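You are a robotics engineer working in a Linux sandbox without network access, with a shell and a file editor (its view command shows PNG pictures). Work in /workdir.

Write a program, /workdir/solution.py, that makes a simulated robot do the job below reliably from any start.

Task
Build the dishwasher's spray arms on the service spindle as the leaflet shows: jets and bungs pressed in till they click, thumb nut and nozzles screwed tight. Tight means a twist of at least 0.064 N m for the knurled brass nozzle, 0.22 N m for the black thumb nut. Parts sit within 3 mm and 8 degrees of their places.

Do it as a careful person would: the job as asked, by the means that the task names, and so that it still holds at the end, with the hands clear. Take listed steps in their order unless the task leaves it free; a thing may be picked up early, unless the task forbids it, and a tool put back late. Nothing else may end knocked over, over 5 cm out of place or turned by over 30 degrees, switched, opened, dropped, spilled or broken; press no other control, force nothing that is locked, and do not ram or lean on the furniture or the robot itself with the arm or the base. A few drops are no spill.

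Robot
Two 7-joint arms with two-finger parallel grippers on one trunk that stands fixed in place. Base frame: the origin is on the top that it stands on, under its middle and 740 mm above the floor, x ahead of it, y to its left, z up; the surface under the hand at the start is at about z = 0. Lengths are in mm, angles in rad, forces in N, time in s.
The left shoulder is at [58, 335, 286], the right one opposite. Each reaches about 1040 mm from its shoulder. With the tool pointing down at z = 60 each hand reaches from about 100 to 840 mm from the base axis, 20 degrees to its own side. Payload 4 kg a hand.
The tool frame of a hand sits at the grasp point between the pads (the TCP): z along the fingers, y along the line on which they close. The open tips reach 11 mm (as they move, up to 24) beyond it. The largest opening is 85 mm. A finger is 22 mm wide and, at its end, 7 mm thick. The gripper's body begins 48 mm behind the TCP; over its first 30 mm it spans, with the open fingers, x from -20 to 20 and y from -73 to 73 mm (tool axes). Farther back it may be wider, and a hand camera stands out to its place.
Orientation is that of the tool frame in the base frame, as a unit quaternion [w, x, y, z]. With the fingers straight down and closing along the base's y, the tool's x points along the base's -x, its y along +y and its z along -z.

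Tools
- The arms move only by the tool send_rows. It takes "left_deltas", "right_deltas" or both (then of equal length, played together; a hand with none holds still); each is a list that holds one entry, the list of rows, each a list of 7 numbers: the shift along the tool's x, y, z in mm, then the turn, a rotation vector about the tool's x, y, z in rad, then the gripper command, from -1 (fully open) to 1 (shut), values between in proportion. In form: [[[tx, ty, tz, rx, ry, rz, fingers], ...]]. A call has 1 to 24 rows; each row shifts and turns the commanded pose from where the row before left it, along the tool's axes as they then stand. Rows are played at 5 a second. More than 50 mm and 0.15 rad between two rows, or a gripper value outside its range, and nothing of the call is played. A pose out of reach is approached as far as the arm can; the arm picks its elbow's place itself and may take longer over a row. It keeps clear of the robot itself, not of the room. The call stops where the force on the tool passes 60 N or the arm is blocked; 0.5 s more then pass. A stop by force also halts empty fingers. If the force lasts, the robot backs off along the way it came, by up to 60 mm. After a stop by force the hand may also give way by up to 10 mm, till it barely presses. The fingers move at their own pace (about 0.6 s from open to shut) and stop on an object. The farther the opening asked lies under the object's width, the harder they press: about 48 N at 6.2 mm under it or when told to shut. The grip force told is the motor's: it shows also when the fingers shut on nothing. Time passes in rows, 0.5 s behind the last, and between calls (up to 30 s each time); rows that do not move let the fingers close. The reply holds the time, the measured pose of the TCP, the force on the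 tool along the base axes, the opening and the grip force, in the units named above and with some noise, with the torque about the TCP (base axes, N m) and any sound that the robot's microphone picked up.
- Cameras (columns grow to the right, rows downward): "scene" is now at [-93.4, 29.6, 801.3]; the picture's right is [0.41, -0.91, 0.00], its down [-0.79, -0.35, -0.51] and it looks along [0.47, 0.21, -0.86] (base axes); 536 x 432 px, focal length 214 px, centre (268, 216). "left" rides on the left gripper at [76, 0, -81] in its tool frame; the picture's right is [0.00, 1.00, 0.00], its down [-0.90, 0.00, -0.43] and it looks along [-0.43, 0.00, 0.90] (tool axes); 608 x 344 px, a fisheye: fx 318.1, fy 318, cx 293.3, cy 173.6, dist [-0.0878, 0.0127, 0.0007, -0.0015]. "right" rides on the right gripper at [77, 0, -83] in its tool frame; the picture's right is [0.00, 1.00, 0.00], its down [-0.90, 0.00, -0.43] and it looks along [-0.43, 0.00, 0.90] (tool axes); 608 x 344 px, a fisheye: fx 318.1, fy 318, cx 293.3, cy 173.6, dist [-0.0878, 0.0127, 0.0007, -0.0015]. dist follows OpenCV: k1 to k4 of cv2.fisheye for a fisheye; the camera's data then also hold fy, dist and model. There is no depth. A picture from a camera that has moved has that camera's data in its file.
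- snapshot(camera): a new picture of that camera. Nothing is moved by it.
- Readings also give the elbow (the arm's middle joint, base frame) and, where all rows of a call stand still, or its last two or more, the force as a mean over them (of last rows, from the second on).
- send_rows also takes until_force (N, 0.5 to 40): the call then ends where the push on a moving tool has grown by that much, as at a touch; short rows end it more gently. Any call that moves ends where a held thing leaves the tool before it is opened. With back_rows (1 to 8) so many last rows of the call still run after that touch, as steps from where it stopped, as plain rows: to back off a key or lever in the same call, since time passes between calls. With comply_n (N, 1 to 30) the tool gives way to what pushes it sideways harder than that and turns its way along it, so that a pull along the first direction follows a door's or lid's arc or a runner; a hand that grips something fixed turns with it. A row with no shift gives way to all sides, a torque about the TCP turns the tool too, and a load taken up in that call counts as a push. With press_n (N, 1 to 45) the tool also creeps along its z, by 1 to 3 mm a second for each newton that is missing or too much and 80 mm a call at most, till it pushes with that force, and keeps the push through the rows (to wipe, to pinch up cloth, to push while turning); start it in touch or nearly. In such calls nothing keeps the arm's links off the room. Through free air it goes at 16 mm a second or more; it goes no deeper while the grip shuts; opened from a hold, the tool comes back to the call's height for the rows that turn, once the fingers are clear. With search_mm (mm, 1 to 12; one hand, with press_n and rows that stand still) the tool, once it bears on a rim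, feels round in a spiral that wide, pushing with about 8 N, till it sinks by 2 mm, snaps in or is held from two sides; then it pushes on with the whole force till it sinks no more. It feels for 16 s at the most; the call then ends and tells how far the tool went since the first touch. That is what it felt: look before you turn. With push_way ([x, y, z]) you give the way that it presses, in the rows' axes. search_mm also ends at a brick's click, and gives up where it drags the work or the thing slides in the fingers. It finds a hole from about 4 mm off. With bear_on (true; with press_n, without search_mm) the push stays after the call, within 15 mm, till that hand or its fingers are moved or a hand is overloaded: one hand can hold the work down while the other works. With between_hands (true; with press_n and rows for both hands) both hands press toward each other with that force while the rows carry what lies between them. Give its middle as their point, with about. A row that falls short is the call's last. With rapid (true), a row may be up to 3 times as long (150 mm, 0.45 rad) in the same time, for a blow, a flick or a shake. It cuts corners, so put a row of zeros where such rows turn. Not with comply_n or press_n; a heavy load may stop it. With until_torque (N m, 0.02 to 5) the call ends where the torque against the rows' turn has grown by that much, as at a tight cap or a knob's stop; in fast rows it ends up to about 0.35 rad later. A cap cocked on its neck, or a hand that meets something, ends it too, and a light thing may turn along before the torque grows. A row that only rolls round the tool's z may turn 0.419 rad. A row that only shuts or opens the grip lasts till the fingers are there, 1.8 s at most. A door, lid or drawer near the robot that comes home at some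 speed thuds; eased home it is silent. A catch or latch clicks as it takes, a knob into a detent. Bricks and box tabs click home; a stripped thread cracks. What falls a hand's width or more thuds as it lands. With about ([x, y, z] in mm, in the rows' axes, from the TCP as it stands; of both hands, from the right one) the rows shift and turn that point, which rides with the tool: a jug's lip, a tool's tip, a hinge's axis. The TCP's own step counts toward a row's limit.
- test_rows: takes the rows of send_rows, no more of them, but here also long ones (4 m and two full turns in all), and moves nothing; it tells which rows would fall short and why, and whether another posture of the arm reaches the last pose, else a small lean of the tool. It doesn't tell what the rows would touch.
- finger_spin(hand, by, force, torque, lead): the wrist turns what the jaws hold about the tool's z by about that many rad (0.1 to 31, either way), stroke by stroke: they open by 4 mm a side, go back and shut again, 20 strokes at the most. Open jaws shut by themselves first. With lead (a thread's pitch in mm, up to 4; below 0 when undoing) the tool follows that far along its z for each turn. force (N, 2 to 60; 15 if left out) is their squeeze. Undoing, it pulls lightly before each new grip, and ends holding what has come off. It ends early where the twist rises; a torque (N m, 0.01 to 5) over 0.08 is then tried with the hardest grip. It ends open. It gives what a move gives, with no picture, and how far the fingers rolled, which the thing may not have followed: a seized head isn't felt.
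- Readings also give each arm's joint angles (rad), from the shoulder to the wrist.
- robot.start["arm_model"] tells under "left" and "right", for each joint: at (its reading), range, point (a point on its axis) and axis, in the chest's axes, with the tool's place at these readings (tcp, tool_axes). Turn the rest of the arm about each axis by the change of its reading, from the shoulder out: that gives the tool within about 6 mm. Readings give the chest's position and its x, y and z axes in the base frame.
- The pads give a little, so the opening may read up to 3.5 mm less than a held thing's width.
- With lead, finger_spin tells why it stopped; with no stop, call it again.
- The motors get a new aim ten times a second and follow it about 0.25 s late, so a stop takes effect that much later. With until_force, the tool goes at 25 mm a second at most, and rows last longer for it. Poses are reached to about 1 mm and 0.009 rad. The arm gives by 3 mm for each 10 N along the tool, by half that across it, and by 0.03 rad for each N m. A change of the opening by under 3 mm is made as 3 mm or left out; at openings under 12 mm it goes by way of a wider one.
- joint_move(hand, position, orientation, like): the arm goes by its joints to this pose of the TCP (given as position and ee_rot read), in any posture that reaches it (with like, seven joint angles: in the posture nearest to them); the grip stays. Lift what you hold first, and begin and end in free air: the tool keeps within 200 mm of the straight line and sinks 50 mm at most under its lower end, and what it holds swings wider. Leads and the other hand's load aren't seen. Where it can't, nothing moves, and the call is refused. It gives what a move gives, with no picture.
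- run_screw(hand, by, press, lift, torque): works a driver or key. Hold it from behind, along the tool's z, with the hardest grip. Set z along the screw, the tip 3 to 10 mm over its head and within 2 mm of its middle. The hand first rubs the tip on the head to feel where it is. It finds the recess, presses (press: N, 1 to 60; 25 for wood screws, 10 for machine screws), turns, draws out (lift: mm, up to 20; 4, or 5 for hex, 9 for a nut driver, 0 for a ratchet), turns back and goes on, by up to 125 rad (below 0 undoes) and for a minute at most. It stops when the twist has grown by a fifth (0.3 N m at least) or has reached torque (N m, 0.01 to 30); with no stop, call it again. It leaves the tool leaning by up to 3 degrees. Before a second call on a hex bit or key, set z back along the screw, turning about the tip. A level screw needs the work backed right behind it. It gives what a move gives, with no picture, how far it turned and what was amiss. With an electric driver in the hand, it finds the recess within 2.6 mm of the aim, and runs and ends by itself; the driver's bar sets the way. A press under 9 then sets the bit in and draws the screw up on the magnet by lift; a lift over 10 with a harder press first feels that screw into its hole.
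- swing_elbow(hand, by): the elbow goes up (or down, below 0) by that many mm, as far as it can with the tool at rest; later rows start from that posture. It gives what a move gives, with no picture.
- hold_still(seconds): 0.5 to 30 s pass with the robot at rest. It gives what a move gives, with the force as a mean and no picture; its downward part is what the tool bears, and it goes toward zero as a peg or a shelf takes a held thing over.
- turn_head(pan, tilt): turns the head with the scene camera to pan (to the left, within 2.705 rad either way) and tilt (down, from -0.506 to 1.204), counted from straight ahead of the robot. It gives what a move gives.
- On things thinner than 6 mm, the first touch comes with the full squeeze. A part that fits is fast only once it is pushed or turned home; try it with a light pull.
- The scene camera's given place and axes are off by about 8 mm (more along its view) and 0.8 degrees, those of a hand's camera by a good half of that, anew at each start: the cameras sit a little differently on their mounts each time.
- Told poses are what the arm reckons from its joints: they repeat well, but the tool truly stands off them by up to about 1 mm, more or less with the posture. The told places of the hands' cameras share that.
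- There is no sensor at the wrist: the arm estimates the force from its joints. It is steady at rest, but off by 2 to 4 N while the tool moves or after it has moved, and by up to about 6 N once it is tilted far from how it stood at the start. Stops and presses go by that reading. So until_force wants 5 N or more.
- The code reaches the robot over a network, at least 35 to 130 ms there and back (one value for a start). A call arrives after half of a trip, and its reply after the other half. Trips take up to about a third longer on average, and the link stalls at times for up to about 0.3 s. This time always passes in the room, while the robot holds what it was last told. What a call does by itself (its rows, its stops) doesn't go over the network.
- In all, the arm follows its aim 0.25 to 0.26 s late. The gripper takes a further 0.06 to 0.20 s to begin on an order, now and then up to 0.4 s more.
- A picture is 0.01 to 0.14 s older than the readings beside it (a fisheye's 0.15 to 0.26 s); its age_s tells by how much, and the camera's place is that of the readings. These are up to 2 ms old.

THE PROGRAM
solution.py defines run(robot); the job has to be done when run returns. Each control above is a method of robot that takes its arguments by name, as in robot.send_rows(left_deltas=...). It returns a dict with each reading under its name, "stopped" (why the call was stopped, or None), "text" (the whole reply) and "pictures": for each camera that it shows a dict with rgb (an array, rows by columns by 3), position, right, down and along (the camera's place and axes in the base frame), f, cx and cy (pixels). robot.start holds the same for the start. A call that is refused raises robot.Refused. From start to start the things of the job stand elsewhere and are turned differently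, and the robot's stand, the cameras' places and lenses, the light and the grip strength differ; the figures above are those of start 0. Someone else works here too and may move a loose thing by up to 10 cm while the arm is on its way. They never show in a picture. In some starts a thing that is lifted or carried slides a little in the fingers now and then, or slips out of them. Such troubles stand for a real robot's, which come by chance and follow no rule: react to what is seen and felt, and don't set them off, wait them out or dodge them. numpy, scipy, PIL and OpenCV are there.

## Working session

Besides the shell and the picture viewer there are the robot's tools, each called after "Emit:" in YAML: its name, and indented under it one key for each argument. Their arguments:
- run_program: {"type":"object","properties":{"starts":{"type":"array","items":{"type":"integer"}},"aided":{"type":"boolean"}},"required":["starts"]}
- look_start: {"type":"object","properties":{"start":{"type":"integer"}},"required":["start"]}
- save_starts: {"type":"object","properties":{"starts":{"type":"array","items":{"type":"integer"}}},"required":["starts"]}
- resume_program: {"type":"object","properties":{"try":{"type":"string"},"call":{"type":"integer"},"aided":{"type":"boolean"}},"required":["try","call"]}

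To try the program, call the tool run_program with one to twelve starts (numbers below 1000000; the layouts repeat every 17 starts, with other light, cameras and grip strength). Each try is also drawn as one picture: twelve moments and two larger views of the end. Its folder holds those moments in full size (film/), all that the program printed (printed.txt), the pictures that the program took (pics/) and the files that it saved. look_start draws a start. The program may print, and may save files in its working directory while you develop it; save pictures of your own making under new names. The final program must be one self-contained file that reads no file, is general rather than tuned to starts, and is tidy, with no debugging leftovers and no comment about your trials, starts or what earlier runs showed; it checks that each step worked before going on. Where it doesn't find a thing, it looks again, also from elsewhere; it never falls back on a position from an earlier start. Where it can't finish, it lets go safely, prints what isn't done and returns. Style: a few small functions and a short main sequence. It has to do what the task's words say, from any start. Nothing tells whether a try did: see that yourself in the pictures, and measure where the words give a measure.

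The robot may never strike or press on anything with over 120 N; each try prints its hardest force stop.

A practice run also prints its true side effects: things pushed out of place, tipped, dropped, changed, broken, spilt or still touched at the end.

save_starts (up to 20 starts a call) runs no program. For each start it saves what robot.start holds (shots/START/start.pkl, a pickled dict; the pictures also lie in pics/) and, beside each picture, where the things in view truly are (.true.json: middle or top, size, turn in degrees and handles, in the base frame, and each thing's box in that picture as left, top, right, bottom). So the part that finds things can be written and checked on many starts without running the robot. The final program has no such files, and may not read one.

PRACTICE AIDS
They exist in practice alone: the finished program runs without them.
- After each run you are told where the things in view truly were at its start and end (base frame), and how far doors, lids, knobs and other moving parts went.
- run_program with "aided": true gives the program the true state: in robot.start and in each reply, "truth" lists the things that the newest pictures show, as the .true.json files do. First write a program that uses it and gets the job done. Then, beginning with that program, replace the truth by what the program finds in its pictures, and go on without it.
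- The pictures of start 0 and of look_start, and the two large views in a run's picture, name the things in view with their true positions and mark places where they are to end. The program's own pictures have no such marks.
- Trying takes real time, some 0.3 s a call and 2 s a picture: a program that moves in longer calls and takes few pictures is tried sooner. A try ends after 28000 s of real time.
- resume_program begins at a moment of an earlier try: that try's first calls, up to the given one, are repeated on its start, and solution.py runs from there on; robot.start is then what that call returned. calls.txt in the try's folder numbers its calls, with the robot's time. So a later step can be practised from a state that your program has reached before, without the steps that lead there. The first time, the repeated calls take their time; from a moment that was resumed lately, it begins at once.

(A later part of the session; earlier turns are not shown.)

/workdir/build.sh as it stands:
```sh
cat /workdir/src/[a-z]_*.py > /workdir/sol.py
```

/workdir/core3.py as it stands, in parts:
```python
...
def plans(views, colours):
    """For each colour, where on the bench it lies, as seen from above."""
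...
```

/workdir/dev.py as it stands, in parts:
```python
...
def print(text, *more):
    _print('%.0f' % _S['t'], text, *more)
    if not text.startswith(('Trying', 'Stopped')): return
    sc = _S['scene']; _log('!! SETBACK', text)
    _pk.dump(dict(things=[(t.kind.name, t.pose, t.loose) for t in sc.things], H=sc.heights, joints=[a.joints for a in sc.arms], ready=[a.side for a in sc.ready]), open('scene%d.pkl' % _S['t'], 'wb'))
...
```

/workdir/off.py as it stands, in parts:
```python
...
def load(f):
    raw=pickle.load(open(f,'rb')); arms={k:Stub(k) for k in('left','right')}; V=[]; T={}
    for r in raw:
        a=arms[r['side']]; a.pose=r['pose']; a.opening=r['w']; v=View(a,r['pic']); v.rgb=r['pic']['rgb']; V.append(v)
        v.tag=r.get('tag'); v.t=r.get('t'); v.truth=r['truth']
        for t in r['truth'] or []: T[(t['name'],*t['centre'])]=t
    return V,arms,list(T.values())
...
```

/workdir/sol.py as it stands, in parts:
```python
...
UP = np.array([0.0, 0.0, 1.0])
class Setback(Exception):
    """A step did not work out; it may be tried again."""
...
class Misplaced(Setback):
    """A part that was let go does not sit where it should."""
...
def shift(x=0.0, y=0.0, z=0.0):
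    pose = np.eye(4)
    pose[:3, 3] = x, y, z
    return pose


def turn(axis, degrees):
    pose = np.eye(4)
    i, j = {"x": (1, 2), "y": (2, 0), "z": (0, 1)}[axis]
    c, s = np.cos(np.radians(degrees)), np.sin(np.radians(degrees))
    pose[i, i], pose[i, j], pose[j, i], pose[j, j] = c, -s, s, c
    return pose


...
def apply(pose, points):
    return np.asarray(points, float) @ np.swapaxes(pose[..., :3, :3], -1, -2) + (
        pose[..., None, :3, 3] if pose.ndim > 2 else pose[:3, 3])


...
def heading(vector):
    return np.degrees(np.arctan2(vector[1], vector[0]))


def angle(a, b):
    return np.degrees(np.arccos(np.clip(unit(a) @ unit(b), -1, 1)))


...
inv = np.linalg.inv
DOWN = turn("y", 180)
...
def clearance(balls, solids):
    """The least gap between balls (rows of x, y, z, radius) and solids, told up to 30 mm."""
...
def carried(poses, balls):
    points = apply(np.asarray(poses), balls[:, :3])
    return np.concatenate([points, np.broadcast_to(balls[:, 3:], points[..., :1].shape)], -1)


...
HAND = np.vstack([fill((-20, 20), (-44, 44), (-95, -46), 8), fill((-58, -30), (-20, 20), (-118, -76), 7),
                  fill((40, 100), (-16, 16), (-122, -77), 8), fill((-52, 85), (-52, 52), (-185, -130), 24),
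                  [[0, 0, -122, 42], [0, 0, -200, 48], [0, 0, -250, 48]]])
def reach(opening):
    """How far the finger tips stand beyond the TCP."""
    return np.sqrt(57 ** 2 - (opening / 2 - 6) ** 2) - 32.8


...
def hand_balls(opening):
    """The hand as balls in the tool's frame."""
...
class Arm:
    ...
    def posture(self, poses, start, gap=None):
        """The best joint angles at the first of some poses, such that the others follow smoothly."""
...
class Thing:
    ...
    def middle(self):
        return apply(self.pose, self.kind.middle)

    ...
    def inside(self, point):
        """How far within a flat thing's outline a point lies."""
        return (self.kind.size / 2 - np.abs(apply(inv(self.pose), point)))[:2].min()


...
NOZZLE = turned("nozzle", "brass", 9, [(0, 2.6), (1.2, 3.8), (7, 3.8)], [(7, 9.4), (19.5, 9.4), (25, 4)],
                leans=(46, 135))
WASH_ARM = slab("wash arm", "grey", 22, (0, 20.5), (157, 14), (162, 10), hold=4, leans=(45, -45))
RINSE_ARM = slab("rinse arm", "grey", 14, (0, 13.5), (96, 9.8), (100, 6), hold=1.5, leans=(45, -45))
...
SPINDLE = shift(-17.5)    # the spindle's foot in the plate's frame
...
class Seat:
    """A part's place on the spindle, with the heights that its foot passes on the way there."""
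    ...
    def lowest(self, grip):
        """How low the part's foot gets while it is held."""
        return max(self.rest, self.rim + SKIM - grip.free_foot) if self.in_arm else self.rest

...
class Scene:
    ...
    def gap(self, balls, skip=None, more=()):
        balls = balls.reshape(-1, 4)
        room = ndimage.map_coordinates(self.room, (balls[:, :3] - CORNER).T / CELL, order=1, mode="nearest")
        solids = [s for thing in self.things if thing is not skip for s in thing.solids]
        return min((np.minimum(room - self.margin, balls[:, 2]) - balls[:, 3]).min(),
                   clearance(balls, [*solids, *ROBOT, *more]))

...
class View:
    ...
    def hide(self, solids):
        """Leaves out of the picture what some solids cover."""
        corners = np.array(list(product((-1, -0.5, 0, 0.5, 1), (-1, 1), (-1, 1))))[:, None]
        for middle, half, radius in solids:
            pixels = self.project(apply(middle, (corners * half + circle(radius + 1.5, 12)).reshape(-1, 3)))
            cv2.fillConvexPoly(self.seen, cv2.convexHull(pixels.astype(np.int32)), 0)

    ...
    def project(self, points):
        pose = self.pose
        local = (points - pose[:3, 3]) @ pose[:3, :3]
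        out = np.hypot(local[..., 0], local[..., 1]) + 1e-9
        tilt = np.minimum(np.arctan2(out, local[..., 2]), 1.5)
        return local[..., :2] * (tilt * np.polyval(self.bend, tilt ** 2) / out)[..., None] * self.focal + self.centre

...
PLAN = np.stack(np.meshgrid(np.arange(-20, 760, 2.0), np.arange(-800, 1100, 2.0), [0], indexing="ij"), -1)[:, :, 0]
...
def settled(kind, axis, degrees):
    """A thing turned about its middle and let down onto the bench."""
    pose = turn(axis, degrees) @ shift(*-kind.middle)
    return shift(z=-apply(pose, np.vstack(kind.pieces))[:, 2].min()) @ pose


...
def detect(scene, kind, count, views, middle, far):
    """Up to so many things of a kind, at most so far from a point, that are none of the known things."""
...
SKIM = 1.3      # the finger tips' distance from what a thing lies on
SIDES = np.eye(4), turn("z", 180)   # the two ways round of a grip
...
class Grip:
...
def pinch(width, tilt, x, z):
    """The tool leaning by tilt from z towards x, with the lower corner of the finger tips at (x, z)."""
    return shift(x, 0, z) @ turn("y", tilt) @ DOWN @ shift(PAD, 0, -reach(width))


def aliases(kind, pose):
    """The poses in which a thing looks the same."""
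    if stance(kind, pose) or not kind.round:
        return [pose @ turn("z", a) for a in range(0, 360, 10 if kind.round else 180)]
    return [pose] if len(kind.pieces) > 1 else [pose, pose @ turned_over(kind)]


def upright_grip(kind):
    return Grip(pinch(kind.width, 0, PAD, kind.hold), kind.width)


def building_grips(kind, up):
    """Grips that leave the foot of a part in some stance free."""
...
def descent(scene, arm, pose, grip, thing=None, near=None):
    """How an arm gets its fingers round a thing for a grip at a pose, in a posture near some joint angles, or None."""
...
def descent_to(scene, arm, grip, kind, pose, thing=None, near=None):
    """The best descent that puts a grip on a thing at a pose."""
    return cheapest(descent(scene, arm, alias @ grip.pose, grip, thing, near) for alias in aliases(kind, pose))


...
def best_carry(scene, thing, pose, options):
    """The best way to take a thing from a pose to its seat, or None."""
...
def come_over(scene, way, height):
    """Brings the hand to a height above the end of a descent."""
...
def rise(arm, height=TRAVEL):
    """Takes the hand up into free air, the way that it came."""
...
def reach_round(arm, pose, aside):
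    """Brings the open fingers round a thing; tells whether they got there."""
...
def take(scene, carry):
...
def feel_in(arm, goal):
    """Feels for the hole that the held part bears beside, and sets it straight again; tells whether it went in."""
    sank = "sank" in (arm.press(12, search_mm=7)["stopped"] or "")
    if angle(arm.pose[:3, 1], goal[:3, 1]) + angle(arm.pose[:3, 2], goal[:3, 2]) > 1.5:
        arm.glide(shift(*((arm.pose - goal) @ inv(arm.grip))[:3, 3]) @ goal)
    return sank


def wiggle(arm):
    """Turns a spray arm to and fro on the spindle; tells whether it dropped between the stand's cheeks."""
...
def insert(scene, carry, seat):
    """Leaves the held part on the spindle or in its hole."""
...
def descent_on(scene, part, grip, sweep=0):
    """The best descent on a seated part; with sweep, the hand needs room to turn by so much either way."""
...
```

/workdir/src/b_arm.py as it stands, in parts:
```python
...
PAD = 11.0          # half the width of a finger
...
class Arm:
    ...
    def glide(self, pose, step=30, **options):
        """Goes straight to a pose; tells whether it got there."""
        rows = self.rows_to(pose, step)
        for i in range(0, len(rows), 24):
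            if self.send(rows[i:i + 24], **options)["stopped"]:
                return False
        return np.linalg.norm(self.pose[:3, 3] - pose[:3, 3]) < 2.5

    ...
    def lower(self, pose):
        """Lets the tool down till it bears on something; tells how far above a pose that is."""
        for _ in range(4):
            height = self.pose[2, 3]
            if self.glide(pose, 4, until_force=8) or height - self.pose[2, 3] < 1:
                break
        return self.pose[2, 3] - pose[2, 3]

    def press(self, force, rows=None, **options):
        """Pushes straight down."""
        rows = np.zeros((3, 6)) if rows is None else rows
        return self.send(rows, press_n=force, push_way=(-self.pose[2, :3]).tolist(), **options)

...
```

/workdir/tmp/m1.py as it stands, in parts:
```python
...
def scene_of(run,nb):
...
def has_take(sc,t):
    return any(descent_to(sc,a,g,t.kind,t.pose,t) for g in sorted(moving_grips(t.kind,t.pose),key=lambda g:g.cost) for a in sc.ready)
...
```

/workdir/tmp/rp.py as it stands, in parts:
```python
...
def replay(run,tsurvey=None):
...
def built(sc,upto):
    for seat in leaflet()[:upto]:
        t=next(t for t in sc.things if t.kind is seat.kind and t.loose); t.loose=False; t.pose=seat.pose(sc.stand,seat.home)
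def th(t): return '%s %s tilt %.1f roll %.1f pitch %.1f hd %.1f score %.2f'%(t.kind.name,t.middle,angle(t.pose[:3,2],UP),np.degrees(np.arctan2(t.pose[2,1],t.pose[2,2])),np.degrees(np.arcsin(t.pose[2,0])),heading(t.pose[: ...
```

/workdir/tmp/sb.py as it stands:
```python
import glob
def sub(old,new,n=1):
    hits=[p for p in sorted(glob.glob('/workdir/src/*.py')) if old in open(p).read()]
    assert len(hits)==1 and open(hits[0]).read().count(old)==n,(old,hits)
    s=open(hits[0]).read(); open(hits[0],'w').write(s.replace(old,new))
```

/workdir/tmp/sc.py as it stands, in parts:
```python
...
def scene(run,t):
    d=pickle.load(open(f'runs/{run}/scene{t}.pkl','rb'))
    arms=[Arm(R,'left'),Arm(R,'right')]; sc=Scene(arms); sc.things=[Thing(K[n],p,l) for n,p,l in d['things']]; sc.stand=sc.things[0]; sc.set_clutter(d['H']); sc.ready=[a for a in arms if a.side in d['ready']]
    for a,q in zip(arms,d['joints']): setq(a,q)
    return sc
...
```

View /workdir/tmp/a.png

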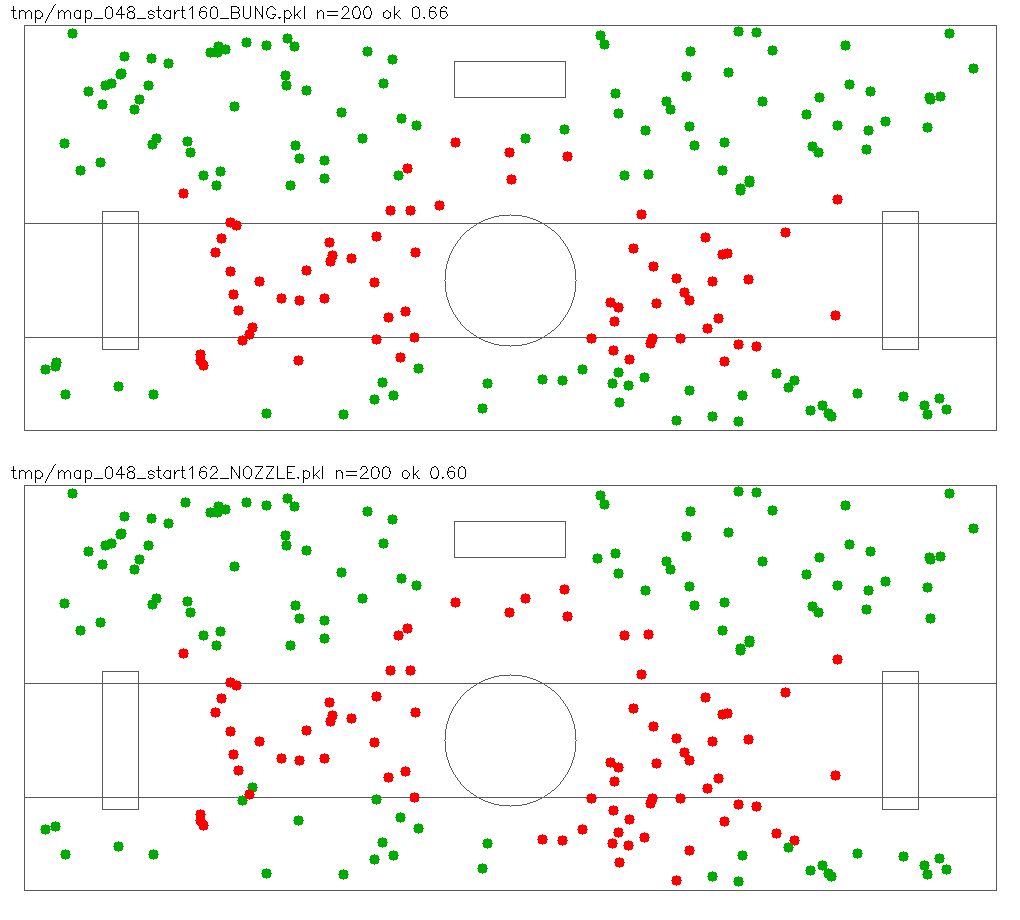

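View /workdir/tmp/d_048_start162.png

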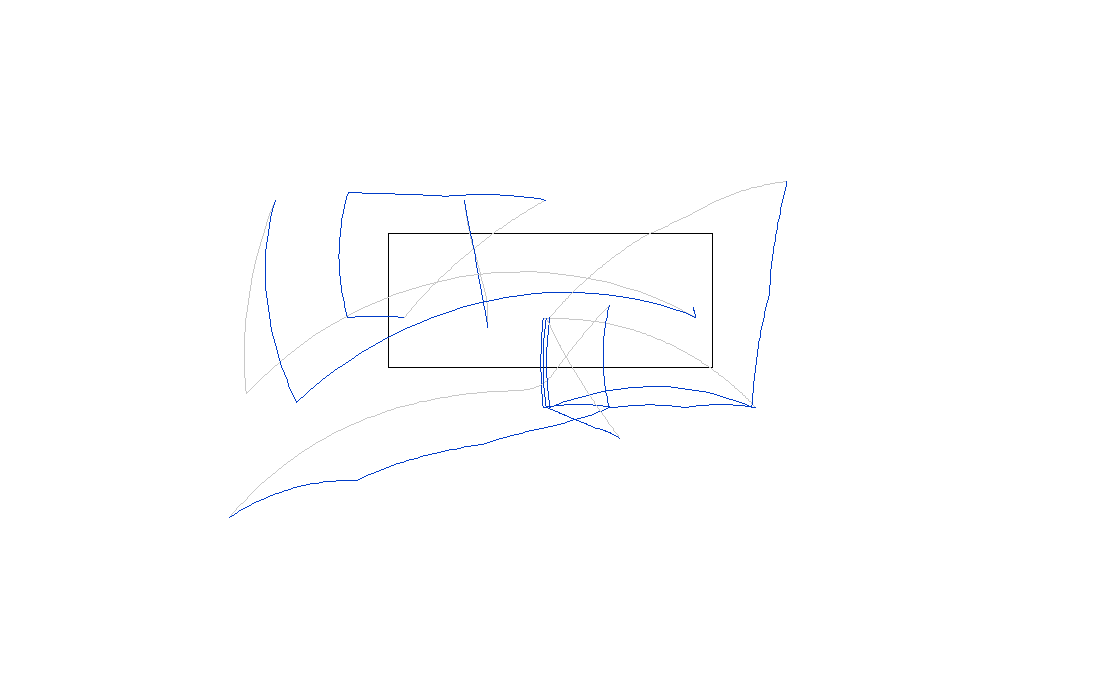

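```bash
cd /workdir; cat > tmp/k1.py <<'EOF'
# offline: can a finger poke the trapped parts out?  k1.py run kind built n
from m1 import *
import sol
sc=scene_of(run,nb); S=sc.stand.pose@SPINDLE
pts=[p for p in pickle.load(open(f'/workdir/tmp/map_{run}_{kn}.pkl','rb')) if not p[3]][:N]
def att(tilt,roll,op):
    pose=turn('y',-tilt)@DOWN@turn('z',roll); b=carried(pose,hand_balls(op)[:-len(HAND)]).reshape(-1,4)
    tip=apply(pose,[[0,s*(op/2+3.5),reach(op)] for s in(1,-1)]); tip=tip[tip[:,2].argmin()] if op else tip.mean(0)
    low=b[np.linalg.norm(b[:,:3]-tip,axis=1)<20]
    return shift(-tip[0],-tip[1],SKIM-(low[:,2]-low[:,3]).min())@pose
ATT=[(t,r,o) for t,r,o in [(55,90,85),(55,-90,85),(62,90,85),(62,-90,85),(68,45,85),(68,-45,85),(78,0,0),(70,0,0),(82,0,0),(45,0,0),(20,0,0)]]
def open_sky(p): return clearance(np.array([[p[0],p[1],z,0] for z in (15,48,96)]),[(m,h+[0,0,100],r) for m,h,r in sc.fixtures])
res=[]
for x,y,a,_ in pts:
    t=Thing(kind,S@shift(x,y,8)@turn('z',a)@settled(kind,'y',-90)); sc.things.append(t); t0=time.time(); plans=[]
    for hd,(k,off) in product(range(0,360,15),product(ATT,(0,5,-5))):
        lane=shift(*t.middle[:2],8)@turn('z',hd); A=shift(0,off)@att(*k); hb=hand_balls(k[2]); s0=-kind.span-5
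        if sc.gap(carried(lane@shift(s0)@A,hb),t)<0.3: continue
        s=s0
        while s<50 and sc.gap(carried(lane@shift(s+4)@A,hb),t)>0.3 and clearance(np.array([*apply(lane,[max(s+4+kind.width/2,0),0,kind.width/2]),kind.width/2]),sc.fixtures)>-3: s+=4
        end=apply(lane,[s+kind.width/2,0,0])
        if s+kind.width/2>5:
            for arm in sc.ready:
                q,c=arm.posture([shift(z=140)@lane@shift(s0-20)@A,lane@shift(s0)@A,lane@shift(s)@A],arm.joints)
                if q is not None: plans.append((open_sky(end),hd,k,off,s,end,arm.side)); break
    ok=False
    if plans:
        p=max(plans,key=lambda p:p[0]); old=t.pose; t.pose=shift(*(p[5]-t.middle)[:2])@t.pose; ok=has_take(sc,t)
        print('%4.0f %4.0f -> sky %4.1f hd %4.0f %s off %d s %3.0f end %s %s ok %s n %d %.0fs'%(x,y,p[0],(p[1]-heading(S[:,0])+180)%360-180,p[2],p[3],p[4],apply(inv(S),p[5])[:2].round(),p[6],ok,len(plans),time.time()-t0),flush=True)
    else: print('%4.0f %4.0f none'%(x,y),flush=True)
    sc.things.pop(); res.append(ok)
print(np.mean(res))
EOF
(timeout 500 python3 tmp/k1.py 048_start160 BUNG 8 24 > tmp/k1a.txt 2>&1 &); timeout 500 python3 tmp/k1.py 048_start162 NOZZLE 13 24 > tmp/k1b.txt 2>&1; sleep 5; cat tmp/k1a.txt tmp/k1b.txt
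```

```text
  -5   92 -> sky  5.7 hd    0 (62, 90, 85) off 0 s  21 end [26. 92.] right ok False n 68 8s
 -21  -76 -> sky -0.3 hd   15 (62, 90, 85) off 0 s  33 end [ 20. -65.] left ok False n 102 9s
 -12 -109 -> sky  2.8 hd    0 (62, 90, 85) off 5 s  25 end [  23. -109.] left ok False n 51 7s
 -29  102 -> sky  3.2 hd   45 (45, 0, 0) off -5 s  -3 end [-24. 107.] left ok False n 95 8s
 -20   45 -> sky  1.3 hd  -15 (62, 90, 85) off 0 s  33 end [22. 34.] right ok False n 100 8s
 -16   86 -> sky  2.7 hd    0 (62, 90, 85) off 0 s  29 end [23. 86.] right ok False n 91 8s
 -26  -40 -> sky  4.1 hd  -75 (55, -90, 85) off -5 s  -3 end [-25. -47.] right ok False n 108 8s
   7   53 -> sky  5.7 hd    0 (62, 90, 85) off 0 s   9 end [26. 53.] left ok False n 54 8s
  29  109 -> sky  2.4 hd -105 (55, 90, 85) off 5 s  13 end [23. 86.] left ok False n 36 7s
  -7  -60 -> sky  2.6 hd   15 (62, 90, 85) off 5 s  21 end [ 23. -52.] left ok False n 76 8s
  42    0 -> sky 18.9 hd  105 (62, 90, 85) off 5 s   1 end [39. 11.] right ok False n 14 7s
  16  -92 -> sky  2.5 hd    0 (62, 90, 85) off 0 s  -3 end [ 23. -92.] left ok False n 32 7s
  -5   92 -> sky  0.8 hd    0 (62, 90, 85) off 0 s  17 end [21. 92.] left ok False n 30 5s
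 -21  -76 -> sky -14.9 hd  -30 (68, -45, 85) off 0 s   9 end [ -6. -85.] left ok False n 2 6s
 -12 -109 -> sky -14.1 hd  -30 (68, -45, 85) off 5 s  -3 end [  -6. -112.] left ok False n 1 5s
 -29  102 -> sky  3.4 hd  -75 (55, 90, 85) off -5 s   9 end [-24.  85.] left ok True n 97 5s
 -26  -40 none
   7   53 -> sky -3.6 hd  -15 (62, 90, 85) off 5 s   1 end [17. 50.] left ok False n 3 5s
  29  109 -> sky  2.4 hd -165 (20, 0, 0) off 0 s  -3 end [ 23. 107.] left ok False n 5 4s
 -34  -95 -> sky  6.4 hd   75 (62, 90, 85) off 0 s  17 end [-27. -70.] left ok False n 4 6s
  -7  -60 -> sky -4.9 hd  150 (62, 90, 85) off -5 s   1 end [-16. -55.] left ok False n 2 5s
  42    0 none
  16  -92 -> sky -7.6 hd  120 (55, 90, 85) off -5 s  -3 end [ 13. -87.] left ok False n 22 5s
  18   91 -> sky  3.9 hd    0 (62, 90, 85) off 0 s  -3 end [24. 91.] left ok False n 3 4s
 -23  -34 none
  -8  -33 none
  -1   45 -> sky -12.6 hd  -30 (62, 90, 85) off 0 s   1 end [ 8. 40.] left ok False n 5 5s
  50  -18 -> sky -7.4 hd  120 (45, 0, 0) off 5 s   5 end [43. -6.] left ok False n 1 4s
  -0   83 -> sky  1.2 hd    0 (62, 90, 85) off 0 s  13 end [22. 83.] left ok False n 26 5s
  11  -41 none
 -31  -89 -> sky  7.1 hd   75 (62, 90, 85) off 0 s   5 end [-28. -75.] left ok False n 2 5s
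   3   93 -> sky  4.4 hd    0 (62, 90, 85) off 0 s  13 end [25. 93.] left ok False n 19 4s
 -10   90 -> sky  3.3 hd    0 (62, 90, 85) off 0 s  25 end [24. 90.] left ok False n 38 5s
  27 -109 -> sky  2.6 hd  105 (55, 90, 85) off -5 s   5 end [ 23. -96.] left ok False n 25 4s
 -33  -45 none
  37   34 none
0.041666666666666664
```

```bash
cd /workdir; python3 - <<'EOF'
import json,glob
f=sorted(glob.glob('shots/*/*scene*.true.json')+glob.glob('shots/*/pics/*scene*.true.json'))[0]; print(f)
j=json.load(open(f))
for t in (j if isinstance(j,list) else j.get('things',j)): print({k:v for k,v in t.items() if k!='box'})
EOF
ls runs/048_start160 runs/048_start160/film | head -40; cat dev.py | head -80; cat tmp/snaps.py
```

```text
shots/0/pics/000_scene.true.json
{'name': 'bearing ring', 'centre': [505.0, -30.0, 5.0], 'size': [34.0, 34.0, 9.0], 'yaw': 156.0, 'tilt': 0, 'foot_top_z': [0.0, 9.0]}
{'name': 'grey wash arm', 'centre': [245.0, 311.0, 11.0], 'size': [324.0, 41.0, 22.0], 'yaw': -92.0, 'tilt': 0, 'foot_top_z': [0.0, 22.0]}
{'name': 'spacer sleeve', 'centre': [319.0, 129.0, 15.0], 'size': [25.0, 25.0, 30.0], 'yaw': 95.0, 'tilt': 0, 'foot_top_z': [0.0, 30.0]}
{'name': 'steel rinse arm', 'centre': [293.0, 27.0, 7.0], 'size': [200.0, 27.0, 14.0], 'yaw': -21.0, 'tilt': 0, 'foot_top_z': [0.0, 14.0]}
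{'name': 'blue jet', 'centre': [306.0, 262.0, 8.0], 'size': [16.0, 16.0, 23.0], 'yaw': 116.0, 'tilt': 90, 'foot_top_z': [0.0, 16.0]}
{'name': 'blue jet', 'centre': [325.0, 358.0, 8.0], 'size': [16.0, 16.0, 23.0], 'yaw': 77.0, 'tilt': 90, 'foot_top_z': [0.0, 16.0]}
{'name': 'blue jet', 'centre': [249.0, 657.0, 8.0], 'size': [16.0, 16.0, 23.0], 'yaw': -9.0, 'tilt': 90, 'foot_top_z': [0.0, 16.0]}
{'name': 'blue jet', 'centre': [515.0, 487.0, 8.0], 'size': [16.0, 16.0, 23.0], 'yaw': -127.0, 'tilt': 90, 'foot_top_z': [0.0, 16.0]}
{'name': 'blue jet', 'centre': [445.0, 602.0, 8.0], 'size': [16.0, 16.0, 23.0], 'yaw': 141.0, 'tilt': 90, 'foot_top_z': [0.0, 16.0]}
{'name': 'blue jet', 'centre': [444.0, 381.0, 16.0], 'size': [16.0, 16.0, 23.0], 'yaw': -174.0, 'tilt': 90, 'foot_top_z': [8.0, 24.0]}
{'name': 'red bung', 'centre': [473.0, 541.0, 11.0], 'size': [21.0, 21.0, 22.0], 'yaw': -35.0, 'tilt': 0, 'foot_top_z': [0.0, 22.0]}
{'name': 'red bung', 'centre': [156.0, 381.0, 11.0], 'size': [21.0, 21.0, 22.0], 'yaw': 125.0, 'tilt': 0, 'foot_top_z': [0.0, 22.0]}
{'name': 'knurled brass nozzle', 'centre': [304.0, 189.0, 10.0], 'size': [19.0, 19.0, 25.0], 'yaw': 9.0, 'tilt': 90, 'foot_top_z': [0.0, 19.0]}
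{'name': 'knurled brass nozzle', 'centre': [406.0, 280.0, 18.0], 'size': [19.0, 19.0, 25.0], 'yaw': -176.0, 'tilt': 90, 'foot_top_z': [8.0, 27.0]}
{'name': 'black thumb nut', 'centre': [182.0, 153.0, 9.0], 'size': [34.0, 34.0, 18.0], 'yaw': -86.0, 'tilt': 0, 'foot_top_z': [0.0, 18.0]}
{'name': 'short divider', 'centre': [335.0, -168.0, 36.0], 'size': [131.0, 4.0, 56.0], 'yaw': 0.0, 'tilt': 0, 'foot_top_z': [8.0, 64.0]}
runs/048_start160:
calls.txt
film
film.png
pics
printed.txt
solution.py

runs/048_start160/film:
00_0s.png
01_58s.png
02_185s.png
03_290s.png
04_449s.png
05_861s.png
06_1086s.png
07_1509s.png
08_1885s.png
09_2319s.png
10_3193s.png
11_3421s.png


# ======== development tail (logging only) ========
import pickle as _pk, traceback as _tb
np.set_printoptions(precision=1, suppress=True, linewidth=170)
_L = open('log.txt', 'w', buffering=1); _S = dict(t=0, n=0, views=[], truth=None)
import builtins as _b
def _log(*a): _b.print('%7.1f' % _S['t'], *a, file=_L)
_print = _b.print
def print(text, *more):
    _print('%.0f' % _S['t'], text, *more)
    if not text.startswith(('Trying', 'Stopped')): return
    sc = _S['scene']; _log('!! SETBACK', text)
    _pk.dump(dict(things=[(t.kind.name, t.pose, t.loose) for t in sc.things], H=sc.heights, joints=[a.joints for a in sc.arms], ready=[a.side for a in sc.ready]), open('scene%d.pkl' % _S['t'], 'wb'))
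class _Proxy:
    def __init__(s, r): s._r = r; s.start = r.start; s.Refused = r.Refused
    def __getattr__(s, name):
        def call(**k):
            _S['n'] += 1
            try: o = getattr(s._r, name)(**k)
            except s.Refused as e: _log('   #%d' % _S['n'], name, 'REFUSED', e); raise
            _S['t'] = o.get('time', _S['t'])
            if name == 'snapshot': _S['truth'] = o.get('truth'); _S['pic'] = o['pictures'][k['camera']]; return o
            side = k.get('hand') or ('left' if 'left_deltas' in k else 'right')
            ex = ' | '.join(l for l in o['text'].split('\n') if not l.startswith(('left_', 'right_', 'chest', 'head', 'time')) and 'joints allow' not in l)
            ex = ex.replace("the force on the tool changed by as much as was asked; the commanded pose now lies on the row's line, as far along as the tool got", 'FORCE')
            opts = {a: (np.round(b, 2).tolist() if not isinstance(b, str) else b) for a, b in k.items() if a not in ('hand', 'left_deltas', 'right_deltas', 'position', 'orientation', 'like', 'push_way')}
            _log('   #%d' % _S['n'], name[:5], side[0], opts or '', np.array(o[side + '_position']), 'F', np.array(o[side + '_force']), 'w', o[side + '_opening'], 'g%.0f' % o[side + '_grasp_force'], ex[:330])
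            return o
        return call
def _true(kind, near):
    c = [t for t in _S['truth'] or [] if kind.name in t['name'] and 'leaf' not in t['name']]
    if not c: return ''
    t = min(c, key=lambda t: np.linalg.norm(np.array(t['centre']) - near))
    return 'TRUE err %s tilt %d yaw %d' % (near - t['centre'], t['tilt'], t['yaw'])
def _th(t): return '%s %s tilt %.0f hd %.1f' % (t.kind.name, t.middle, angle(t.pose[:3, 2], UP), heading(-t.pose[:3, 2] if t.kind.round else t.pose[:3, 0]))
def _wrap(name, before=None, after=None):
    f = globals()[name]
    def g(*a, **k):
        if before: _log(name, before(*a, **k))
        t = time.process_time(); r = f(*a, **k)
        if after: _log(name, '->', after(r, *a, **k), '(%.1fs)' % (time.process_time() - t))
        return r
    globals()[name] = g
def _carry(c, *a): return c and '%s by %s tilt %.0f/%.0f grip %.1f cost %.1f/%.1f spare %.0f/%.0f to %s' % (_th(c.thing), c.take.arm.side, angle(c.take.pose[:3, 2], -UP), angle(c.leave.pose[:3, 2], -UP), c.grip.cost, c.take.cost, c.leave.cost, c.take.opening - c.grip.width, c.leave.opening - c.grip.width, c.leave.pose[:3, 3])
def _keep(v, arm):
    _S['views'].append(dict(side=arm.side, pic=dict(_S['pic']), pose=arm.pose, w=arm.opening, truth=_S['truth'], lens=arm.lens, time=_S['t'], n=_S['n'])); return 'view %d' % (len(_S['views']) - 1)
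_wrap('look', after=_keep)
_wrap('plan_building', after=_carry); _wrap('plan_moving', after=_carry)
_wrap('survey', after=lambda r, sc: '\n' + '\n'.join('      ' + _th(t) for t in sc.things) + '\n' + str([(a.side, a.lens[:3, 3]) for a in sc.ready]))
_wrap('seek', lambda sc, l: (l.kind.name, l.middle), lambda r, sc, l: _th(sc.things[-1]) + ' score %.2f ' % sc.things[-1].score + _true(l.kind, sc.things[-1].middle))
_wrap('close_look', after=lambda r, sc, arm, t: '%s moved %s %s' % (_th(t), t.middle - apply(inv(r), t.middle), _true(t.kind, t.middle)))
_wrap('insert', lambda sc, c, s: (s.kind.name, s.x, s.y, c.leave.pose[:3, 3]))
_wrap('hand_over', lambda sc, c: c.leave.pose[:3, 3])
for _n in ('press_home', 'screw_tight', 'fit_part', 'clear_seat'): _wrap(_n, lambda sc, s: (s.kind.name, s.x, s.y))
_wrap('put_down', lambda sc, l: l.pose[:3, 3]); _wrap('wiggle', lambda *a: ''); _wrap('take', lambda sc, c: c.take.pose[:3, 3])
_wrap('survey', lambda sc: _S.update(scene=sc))
_run = run
def run(robot):
    try: _run(_Proxy(robot))
    except Exception: _log(_tb.format_exc()); raise
    finally: _pk.dump(_S['views'], open('views.pkl', 'wb')); print('time %.0f, cpu %.0f' % (_S['t'], time.process_time()))
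# snaps.py run t0 t1 [out.png step]: the snapshots of a plain run between two times
import sys,glob,json,cv2,numpy as np
def snaps(run):
    calls=[l.split() for l in open(f'/workdir/runs/{run}/calls.txt')]
    sn=[(int(c[0]),float(c[1])) for c in calls if c[3]=='snapshot']
    fs=sorted((f for f in glob.glob(f'/workdir/runs/{run}/pics/*.json') if not f.split('/')[-1].startswith('000')),key=lambda f:int(f.split('/')[-1].split('_')[0]))
    return [(n,t,f,json.load(open(f))) for (n,t),f in zip(sn,fs)]
if __name__=='__main__':
    run,t0,t1=sys.argv[1],float(sys.argv[2]),float(sys.argv[3]); ims=[]
    for n,t,f,j in snaps(run):
        if t0<=t<=t1:
            p,a=np.array(j['position']),np.array(j['along']); g=p-a*p[2]/a[2]
            print(n,t,f.split('/')[-1],p.round(0),'looks at',g[:2].round(0))
            im=cv2.imread(f[:-4]+'png'); cv2.putText(im,'%s t%.0f'%(f.split('/')[-1][:-5],t),(60,20),0,.6,(0,255,255),2); ims.append(im)
    if len(sys.argv)>4:
        ims=ims[::int(sys.argv[5]) if len(sys.argv)>5 else 1][:12]
        while len(ims)%3: ims.append(ims[0]*0)
        cv2.imwrite(sys.argv[4],cv2.resize(np.vstack([np.hstack(ims[i:i+3]) for i in range(0,len(ims),3)]),None,fx=.8,fy=.8,interpolation=cv2.INTER_AREA))
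```

```bash
cd /workdir
cat > tmp/e1.py <<'EOF'
from sb import sub
# ---- rake
sub('''def plan_meeting(''','''def in_the_open(scene, point):
    """Tells whether a part at a point has the sky above it and lies off the edge of the stand's plate."""
    column = np.array([[*point[:2], z, 0] for z in (15, 48)])
    return clearance(column, scene.fixtures) > 29 and abs(scene.stand.inside(point)) > 15


def lanes(scene, thing, rake):
    """Level strokes by which the end of a rake pushes a part into the open: last pose, length and cost."""
    radius, balls = thing.kind.width / 2, rake.kind.balls
    for a, offset in product(range(0, 360, 15), (0, 4, -4)):
        lane = shift(*thing.middle[:2], 13.5) @ turn("z", a)
        track = apply(lane, np.outer(np.arange(0, 130, 5), [-1, 0, 0])) + UP * (radius - 5.5)
        steps = next((i for i, point in enumerate(track) if in_the_open(scene, point)), 0)
        if not steps or clearance(np.insert(track[:steps], 3, radius, 1), scene.fixtures) < -3:
            continue
        last = lane @ shift(rake.kind.size[0] / 2 + radius - 5 * steps, offset)
        for length in 5 * steps + np.array([15, 35, 60, 90]):
            down = carried([last @ shift(length, 0, z) for z in range(0, 120, 10)], balls)
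            along = carried([last @ shift(x) for x in np.linspace(0, length, 5)], balls)
            if scene.gap(down, rake) > 4 and clearance(along, scene.fixtures) > 1:
                yield last, length, length / 30 + abs(offset) / 3
                break


def plan_raking(scene, thing, rake):
    """The best way to push a part out from under the wash arm with the rinse arm, or None."""
    kind, options = rake.kind, []
    grips = [Grip(pinch(kind.width, tilt, 70 + PAD, kind.hold) @ side, kind.width)
             for tilt, side in product((5, 25), SIDES)]
    for last, length, cost in sorted(lanes(scene, thing, rake), key=lambda lane: lane[2])[:20]:
        options += [(grip, descent(scene, arm, last @ grip.pose, replace(grip, entry=length, cost=cost), rake))
                    for grip, arm in product(grips, scene.ready)]
    return best_carry(scene, rake, rake.pose, options)


def plan_meeting(''')
sub('''    options = [(grip, descent_to(scene, arm, grip, seat.kind, seat.pose(scene.stand, seat.lowest(grip))))
               for arm, grip in product(scene.ready, building_grips(seat.kind, up))]
    return sorted((option for option in options if option[1]), key=lambda option: option[1].cost)
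''','''    return [(grip, descent_to(scene, arm, grip, seat.kind, seat.pose(scene.stand, seat.lowest(grip))))
            for arm, grip in product(scene.ready, building_grips(seat.kind, up))]
''')
sub('''    """The best way to take a thing from a pose to its seat, or None."""
    best = None
    for grip, leave in options:
''','''    """The best way to take a thing from a pose to one of some descents, each with its grip, or None."""
    best = None
    for grip, leave in sorted((option for option in options if option[1]), key=lambda option: option[1].cost):
''')
sub('''def move_aside(scene, things, seat):''','''def rake_out(scene, thing):
    """Pushes a part out from under the wash arm with the rinse arm, as long as that is loose."""
    for rake in scene.things:
        carry = rake.kind is RINSE_ARM and rake.loose and rake.pose[2, 2] > 0.99 and plan_raking(scene, thing, rake)
        if carry:
            take(scene, carry)
            come_over(scene, carry.leave, 25)
            reach_round(carry.leave.arm, carry.leave.pose, carry.leave.aside, 2)
            nose = apply(carry.leave.arm.pose @ inv(carry.grip.pose), [-RINSE_ARM.size[0] / 2 - thing.kind.span, 0, 0])
            thing.pose = shift(*(nose - thing.middle)[:2]) @ thing.pose


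def move_aside(scene, things, seat):''')
sub('''    for thing in things:
        thing.gone, thing.views = True, ()
    raise Setback(f"no hand gets at the {seat.kind.name}")''','''    for thing in things:
        thing.gone, thing.views = True, ()
    if seat.kind.round and scene.stand.inside(things[0].middle) > 0:
        rake_out(scene, things[0])
    raise Setback(f"no hand gets at the {seat.kind.name}")''')
sub('''def reach_round(arm, pose, aside):
    """Brings the open fingers round a thing; tells whether they got there."""''','''def reach_round(arm, pose, aside, step=4):
    """Brings the hand down, and then in from aside, to a pose; tells whether it got there."""''')
sub('arm.glide(pose, 4, until_force=8)\n    return np.linalg','arm.glide(pose, step, until_force=8)\n    return np.linalg')
# ---- spray arms between the cheeks
sub('''def wiggle(arm):
    """Turns a spray arm to and fro on the spindle; tells whether it dropped between the stand's cheeks."""
    pivot, height = apply(inv(arm.grip), [0, 0, 0]), arm.pose[2, 3]
    for degrees in (1, -2, 3.5, -5):
        rows = [[0, 0, 0, *np.radians(degrees) / 8 * arm.pose[2, :3]]] * 8
        arm.press(6, rows, about=pivot.tolist())
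''','''def wiggle(arm, hub, swings):
    """Turns a spray arm to and fro on the spindle; tells whether it dropped between the stand's cheeks."""
    pivot, height = apply(inv(arm.pose), hub), arm.pose[2, 3]
    for degrees in swings:
        count = max(round(1.4 * abs(degrees)), 8)
        arm.press(6, [[0, 0, 0, *np.radians(degrees) / count * arm.pose[2, :3]]] * count, about=pivot.tolist())
''')
sub('''        found = feel_in(arm, goal) or (not seat.kind.round and 5 < arm.pose[2, 3] - goal[2, 3] < 18 and wiggle(arm))
''','''        found = feel_in(arm, goal)
        if not found and seat.cheeks and 5 < arm.pose[2, 3] - goal[2, 3] < 18:
            found = wiggle(arm, (arm.pose @ inv(arm.grip))[:3, 3], (1, -2, 3.5, -5))
''')
sub('''    lead: float = 0     # of its thread
''','''    cheeks: float = 0   # how far out the stand keeps it from turning
    lead: float = 0     # of its thread
''')
sub('Seat(WASH_ARM, 118, 37, 37, heading=90)','Seat(WASH_ARM, 118, 37, 37, heading=90, cheeks=130)')
sub('Seat(RINSE_ARM, 118, 89, 89)','Seat(RINSE_ARM, 118, 89, 89, cheeks=67)')
sub('''def descent_on(scene, part, grip, sweep=0):
    """The best descent on a seated part; with sweep, the hand needs room to turn by so much either way."""
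    ways = [descent(scene, arm, alias @ grip.pose, grip, part)
            for arm, alias in product(scene.ready, aliases(part.kind, part.pose))]
''','''def descent_on(scene, part, grip, x=0, sweep=0):
    """The best descent on a seated part, so far from its axis; with sweep, the hand needs room to turn either way."""
    ways = [descent(scene, arm, part.pose @ shift(x) @ turn("z", a) @ grip.pose, grip, part)
            for arm, a in product(scene.ready, range(0, 360, 10 if part.kind.round else 90))]
''')
sub('upright_grip(kind), 180)','upright_grip(kind), sweep=180)')
sub('''def press_home(scene, seat):''','''def bed_in(scene, seat):
    """Feels whether a spray arm lies between the stand's cheeks, and wipes it to and fro if it rides on one."""
    way = descent_on(scene, seat.part, Grip(pinch(0, 0, PAD, seat.kind.height), 0), seat.cheeks)
    arm, below = way.arm, shift(z=-6) @ way.pose
    come_over(scene, way, 25)
    above = arm.lower(below) - 6
    if above > 4 and wiggle(arm, seat.part.middle, (3, -6, 10, -14, 17)):
        above = arm.lower(shift(z=below[2, 3] - arm.pose[2, 3]) @ arm.pose) - 6
    rise(arm)
    if above > 4:
        raise Setback(f"the {seat.kind.name} does not lie between the cheeks")
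    if above < -4.5:
        raise Misplaced(f"the {seat.kind.name} is not on the spindle")


def press_home(scene, seat):''')
sub('''        if seat.home < seat.rest:
            (screw_tight if seat.lead else press_home)(scene, seat)
''','''        if seat.home < seat.rest:
            (screw_tight if seat.lead else press_home)(scene, seat)
        elif seat.cheeks:
            bed_in(scene, seat)
''')
EOF
cd tmp && python3 e1.py; cd ..; sh build.sh; sed -n 470,500p runs/048_start163/calls.txt | cut -c1-150; grep -n "" runs/048_start162/calls.txt | sed -n 545,640p | cut -c1-90 | awk '{printf "%s %s %s %s | ", $1,$2,$4,$5} NR%6==0{print ""}'; cat runs/048_start162/printed.txt
```

```text
470 923.2 s joint_move
471 925.5 s joint_move
472 928.5 s joint_move
473 931.6 s joint_move
474 937.8 s joint_move
475 938.6 s joint_move
476 940.2 s send_rows
477 940.6 s snapshot
478 941.6 s send_rows
479 943.2 s send_rows
480 944.1 s send_rows
481 944.9 s send_rows
482 946.3 s send_rows
483 947.3 s send_rows
484 949.6 s joint_move
485 951.4 s joint_move
486 953.4 s joint_move
487 955.5 s joint_move
488 956.3 s send_rows
489 957.1 s send_rows
490 959.9 s send_rows
491 961.9 s send_rows
492 963.1 s send_rows
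493 964.3 s send_rows
494 970.8 s joint_move
495 974.8 s joint_move
496 976.3 s joint_move
497 982.0 s joint_move
498 987.6 s joint_move
499 989.0 s joint_move
500 990.5 s send_rows
545:545 1204.8 send_rows  | 546:546 1205.8 send_rows  | 547:547 1206.7 send_rows  | 548:548 1207.7 send_rows  | 549:549 1209.8 joint_move  | 550:550 1210.9 send_rows  | 
551:551 1212.2 send_rows  | 552:552 1214.8 joint_move  | 553:553 1216.2 send_rows  | 554:554 1216.5 snapshot  | 555:555 1221.0 joint_move  | 556:556 1221.7 send_rows  | 
557:557 1222.1 snapshot  | 558:558 1227.0 joint_move  | 559:559 1227.8 send_rows  | 560:560 1228.1 snapshot  | 561:561 1233.0 joint_move  | 562:562 1233.8 send_rows  | 
563:563 1234.1 snapshot  | 564:564 1239.4 joint_move  | 565:565 1240.1 send_rows  | 566:566 1240.5 snapshot  | 567:567 1245.5 joint_move  | 568:568 1246.2 send_rows  | 
569:569 1246.6 snapshot  | 570:570 1251.3 joint_move  | 571:571 1252.1 send_rows  | 572:572 1252.4 snapshot  | 573:573 1256.0 joint_move  | 574:574 1256.7 send_rows  | 
575:575 1257.1 snapshot  | 576:576 1261.0 joint_move  | 577:577 1262.6 send_rows  | 578:578 1262.9 snapshot  | 579:579 1264.1 send_rows  | 580:580 1266.2 send_rows  | 
581:581 1267.2 send_rows  | 582:582 1268.1 send_rows  | 583:583 1269.1 send_rows  | 584:584 1270.9 joint_move  | 585:585 1272.6 joint_move  | 586:586 1274.3 joint_move  | 
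587:587 1276.2 joint_move  | 588:588 1277.2 send_rows  | 589:589 1278.7 send_rows  | 590:590 1279.8 send_rows  | 591:591 1280.8 send_rows  | 592:592 1282.5 send_rows  | 
593:593 1286.6 joint_move  | 594:594 1290.3 joint_move  | 595:595 1291.8 send_rows  | 596:596 1292.2 snapshot  | 597:597 1293.1 send_rows  | 598:598 1295.2 send_rows  | 
599:599 1296.3 send_rows  | 600:600 1297.5 send_rows  | 601:601 1298.4 send_rows  | 602:602 1300.4 joint_move  | 603:603 1302.3 joint_move  | 604:604 1304.0 joint_move  | 
605:605 1305.7 joint_move  | 606:606 1306.7 send_rows  | 607:607 1307.0 snapshot  | 608:608 1308.0 send_rows  | 609:609 1309.3 send_rows  | 610:610 1310.1 send_rows  | 
611:611 1317.0 send_rows  | 612:612 1317.7 send_rows  | 613:613 1318.4 send_rows  | 614:614 1319.8 send_rows  | 615:615 1320.9 send_rows  | 616:616 1321.7 send_rows  | 
617:617 1324.1 joint_move  | 618:618 1326.2 joint_move  | 619:619 1327.1 send_rows  | 620:620 1329.3 send_rows  | 621:621 1330.4 send_rows  | 622:622 1400.9 finger_spin  | 
623:623 1425.4 finger_spin  | 624:624 1426.3 send_rows  | 625:625 1427.5 send_rows  | 626:626 1428.4 send_rows  | 627:627 1435.1 joint_move  | 628:628 1436.8 send_rows  | 
629:629 1437.1 snapshot  | 630:630 1438.1 send_rows  | 631:631 1439.4 send_rows  | 632:632 1442.8 joint_move  | 633:633 1443.9 send_rows  | 634:634 1444.3 snapshot  | 
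635:635 1449.4 joint_move  | 636:636 1450.1 send_rows  | 637:637 1450.5 snapshot  | 638:638 1455.3 joint_move  | 639:639 1456.0 send_rows  | 640:640 1456.4 snapshot  | 
Trying again, as the jet slipped.
Trying again, as the jet slipped.
Trying again, as the jet slipped.
Trying again, as the nozzle slipped.
Trying again, as the nozzle does not lie as it did.
Trying again, as no hand gets at the nozzle.
Trying again, as a nozzle is not to be found.
Trying again, as a nozzle is not to be found.
Trying again, as a nozzle is not to be found.
Trying again, as a nozzle is not to be found.
Trying again, as a nozzle is not to be found.
Trying again, as a nozzle is not to be found.
Trying again, as a nozzle is not to be found.
Trying again, as a nozzle is not to be found.
Trying again, as a nozzle is not to be found.
Stopped, as a nozzle is not to be found. Not done: nozzle
```

```bash
cd /workdir; grep -c "def plan_raking\|def bed_in\|def rake_out" sol.py
cat > tmp/r9.py <<'EOF'
from rp import *
sc,view,meta=replay('048_start162'); built(sc,13)
sc.things=[t for t in sc.things if not (t.kind is NOZZLE)]
ks=[k for k in meta if 1215<meta[k][1]<1260 or 1436<meta[k][1]<1560]
print([(k,round(meta[k][1])) for k in ks])
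V={k:view(k) for k in ks}
for v in V.values(): v.hide(sc.fixtures)
for k in ks:
    v=V[k]; p=v.pose[:3,3]; print(k,round(v.t),p.round(0))
    print('    one',[th(t) for t in detect(sc,NOZZLE,2,[v],p,400)])
    if k-1 in V: print('    two',[th(t) for t in detect(sc,NOZZLE,2,[V[k-1],v],p,400)],flush=True)
EOF
timeout 550 python3 tmp/r9.py 2>&1 | sed 's/roll [-0-9.]* pitch [-0-9.]* //g' | cut -c1-200
```

```text
3
[(607, 1216), (610, 1222), (613, 1228), (616, 1234), (619, 1240), (623, 1247), (626, 1252), (629, 1257), (685, 1437), (690, 1444), (693, 1450), (696, 1456), (699, 1462), (702, 1468), (705, 1473), (709
607 1216 [450. 397. 254.]
    one ['nozzle [200.56 452.83   9.4 ] tilt 90.0 hd -33.8 score 0.97', 'nozzle [339.11 274.03  11.67] tilt 135.0 hd -158.9 score 0.93']
610 1222 [410. 152. 253.]
    one ['nozzle [202.7  450.93   9.4 ] tilt 90.0 hd 147.4 score 0.98', 'nozzle [331.47 271.3   10.58] tilt 46.0 hd -165.0 score 0.95']
613 1228 [512. 498. 254.]
    one ['nozzle [201.57 452.25   9.4 ] tilt 90.0 hd 144.5 score 0.97', 'nozzle [326.61 271.28  11.67] tilt 135.0 hd -147.6 score 0.93']
616 1234 [532. 252. 255.]
    one ['nozzle [319.46 268.58  10.58] tilt 46.0 hd -173.5 score 0.94']
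619 1240 [565. 255. 254.]
    one ['nozzle [312.51 267.73  10.58] tilt 46.0 hd 173.9 score 0.95']
623 1247 [467.  28. 254.]
    one ['nozzle [306.21 263.01   9.4 ] tilt 90.0 hd 176.7 score 0.77']
626 1252 [250. 507. 254.]
    one ['nozzle [300.3  261.53   9.4 ] tilt 90.0 hd -39.0 score 0.86', 'nozzle [202.14 452.23   9.4 ] tilt 90.0 hd 145.7 score 0.86']
629 1257 [310. 266. 254.]
    one ['nozzle [202.04 451.67   9.4 ] tilt 90.0 hd 145.9 score 0.96']
685 1437 [383. 192. 129.]
    one ['nozzle [ 95.11 208.74   9.4 ] tilt 90.0 hd 170.4 score 0.95']
690 1444 [392. 346. 289.]
    one ['nozzle [ 91.52 207.67  11.67] tilt 135.0 hd -158.4 score 0.95']
693 1450 [333. 122. 254.]
    one ['nozzle [ 83.81 204.93  10.58] tilt 46.0 hd 172.5 score 0.92']
696 1456 [350. 199. 254.]
    one ['nozzle [ 77.56 204.27  10.58] tilt 46.0 hd -178.3 score 0.95']
699 1462 [166.  34. 254.]
    one ['nozzle [ 72.16 201.6   11.67] tilt 135.0 hd -170.0 score 0.94']
702 1468 [250. 507. 253.]
    one ['nozzle [ 62.85 198.18   9.4 ] tilt 90.0 hd -84.7 score 0.94']
705 1473 [309. 267. 254.]
    one ['nozzle [ 60.35 199.18  11.67] tilt 135.0 hd -165.1 score 0.93']
709 1479 [551. 243. 289.]
    one []
712 1486 [467.  28. 254.]
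    one []
715 1493 [505. 482. 288.]
    one []
718 1500 [532. 252. 254.]
    one []
723 1510 [139. 620. 181.]
    one []
727 1518 [240. 441. 243.]
    one []
730 1525 [167. 656. 318.]
    one []
733 1532 [353. 562. 253.]
    one []
736 1539 [450. 712. 255.]
    one ['nozzle [489.98 460.36   9.4 ] tilt 90.0 hd -33.7 score 0.63']
739 1545 [575. 499. 254.]
    one []
743 1552 [139. 761. 181.]
    one []
747 1557 [260. 641. 181.]
    one []
```

```bash
cd /workdir; cat > tmp/r10.py <<'EOF'
from rp import *
sc,view,meta=replay('048_start162'); ims=[]
P={607:(339,274),610:(331,271),613:(327,271),616:(319,268),619:(312,267),623:(306,263),626:(300,261),690:(91,207),693:(84,205),696:(77,204),699:(72,201),702:(63,198)}
for k,p in P.items():
    v=view(k); c=np.array([*p,9.]); g=np.stack(np.meshgrid(np.arange(24,-24,-.2),np.arange(24,-24,-.2),[0],indexing='ij'),-1)[:,:,0]+c
    im=cv2.remap(v.rgb[:,:,::-1].copy(),v.project(g).astype(np.float32),None,cv2.INTER_CUBIC); r=v.pose[:3,3]-c
    cv2.putText(im,'%d az%.0f el%.0f'%(k,heading(r),90-angle(r,UP)),(4,14),0,.5,(0,255,255),1); ims.append(im)
cv2.imwrite('/workdir/tmp/a.png',np.vstack([np.hstack(ims[i:i+4]) for i in (0,4,8)]))
EOF
python3 tmp/r10.py
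```

```text
(no output)
```

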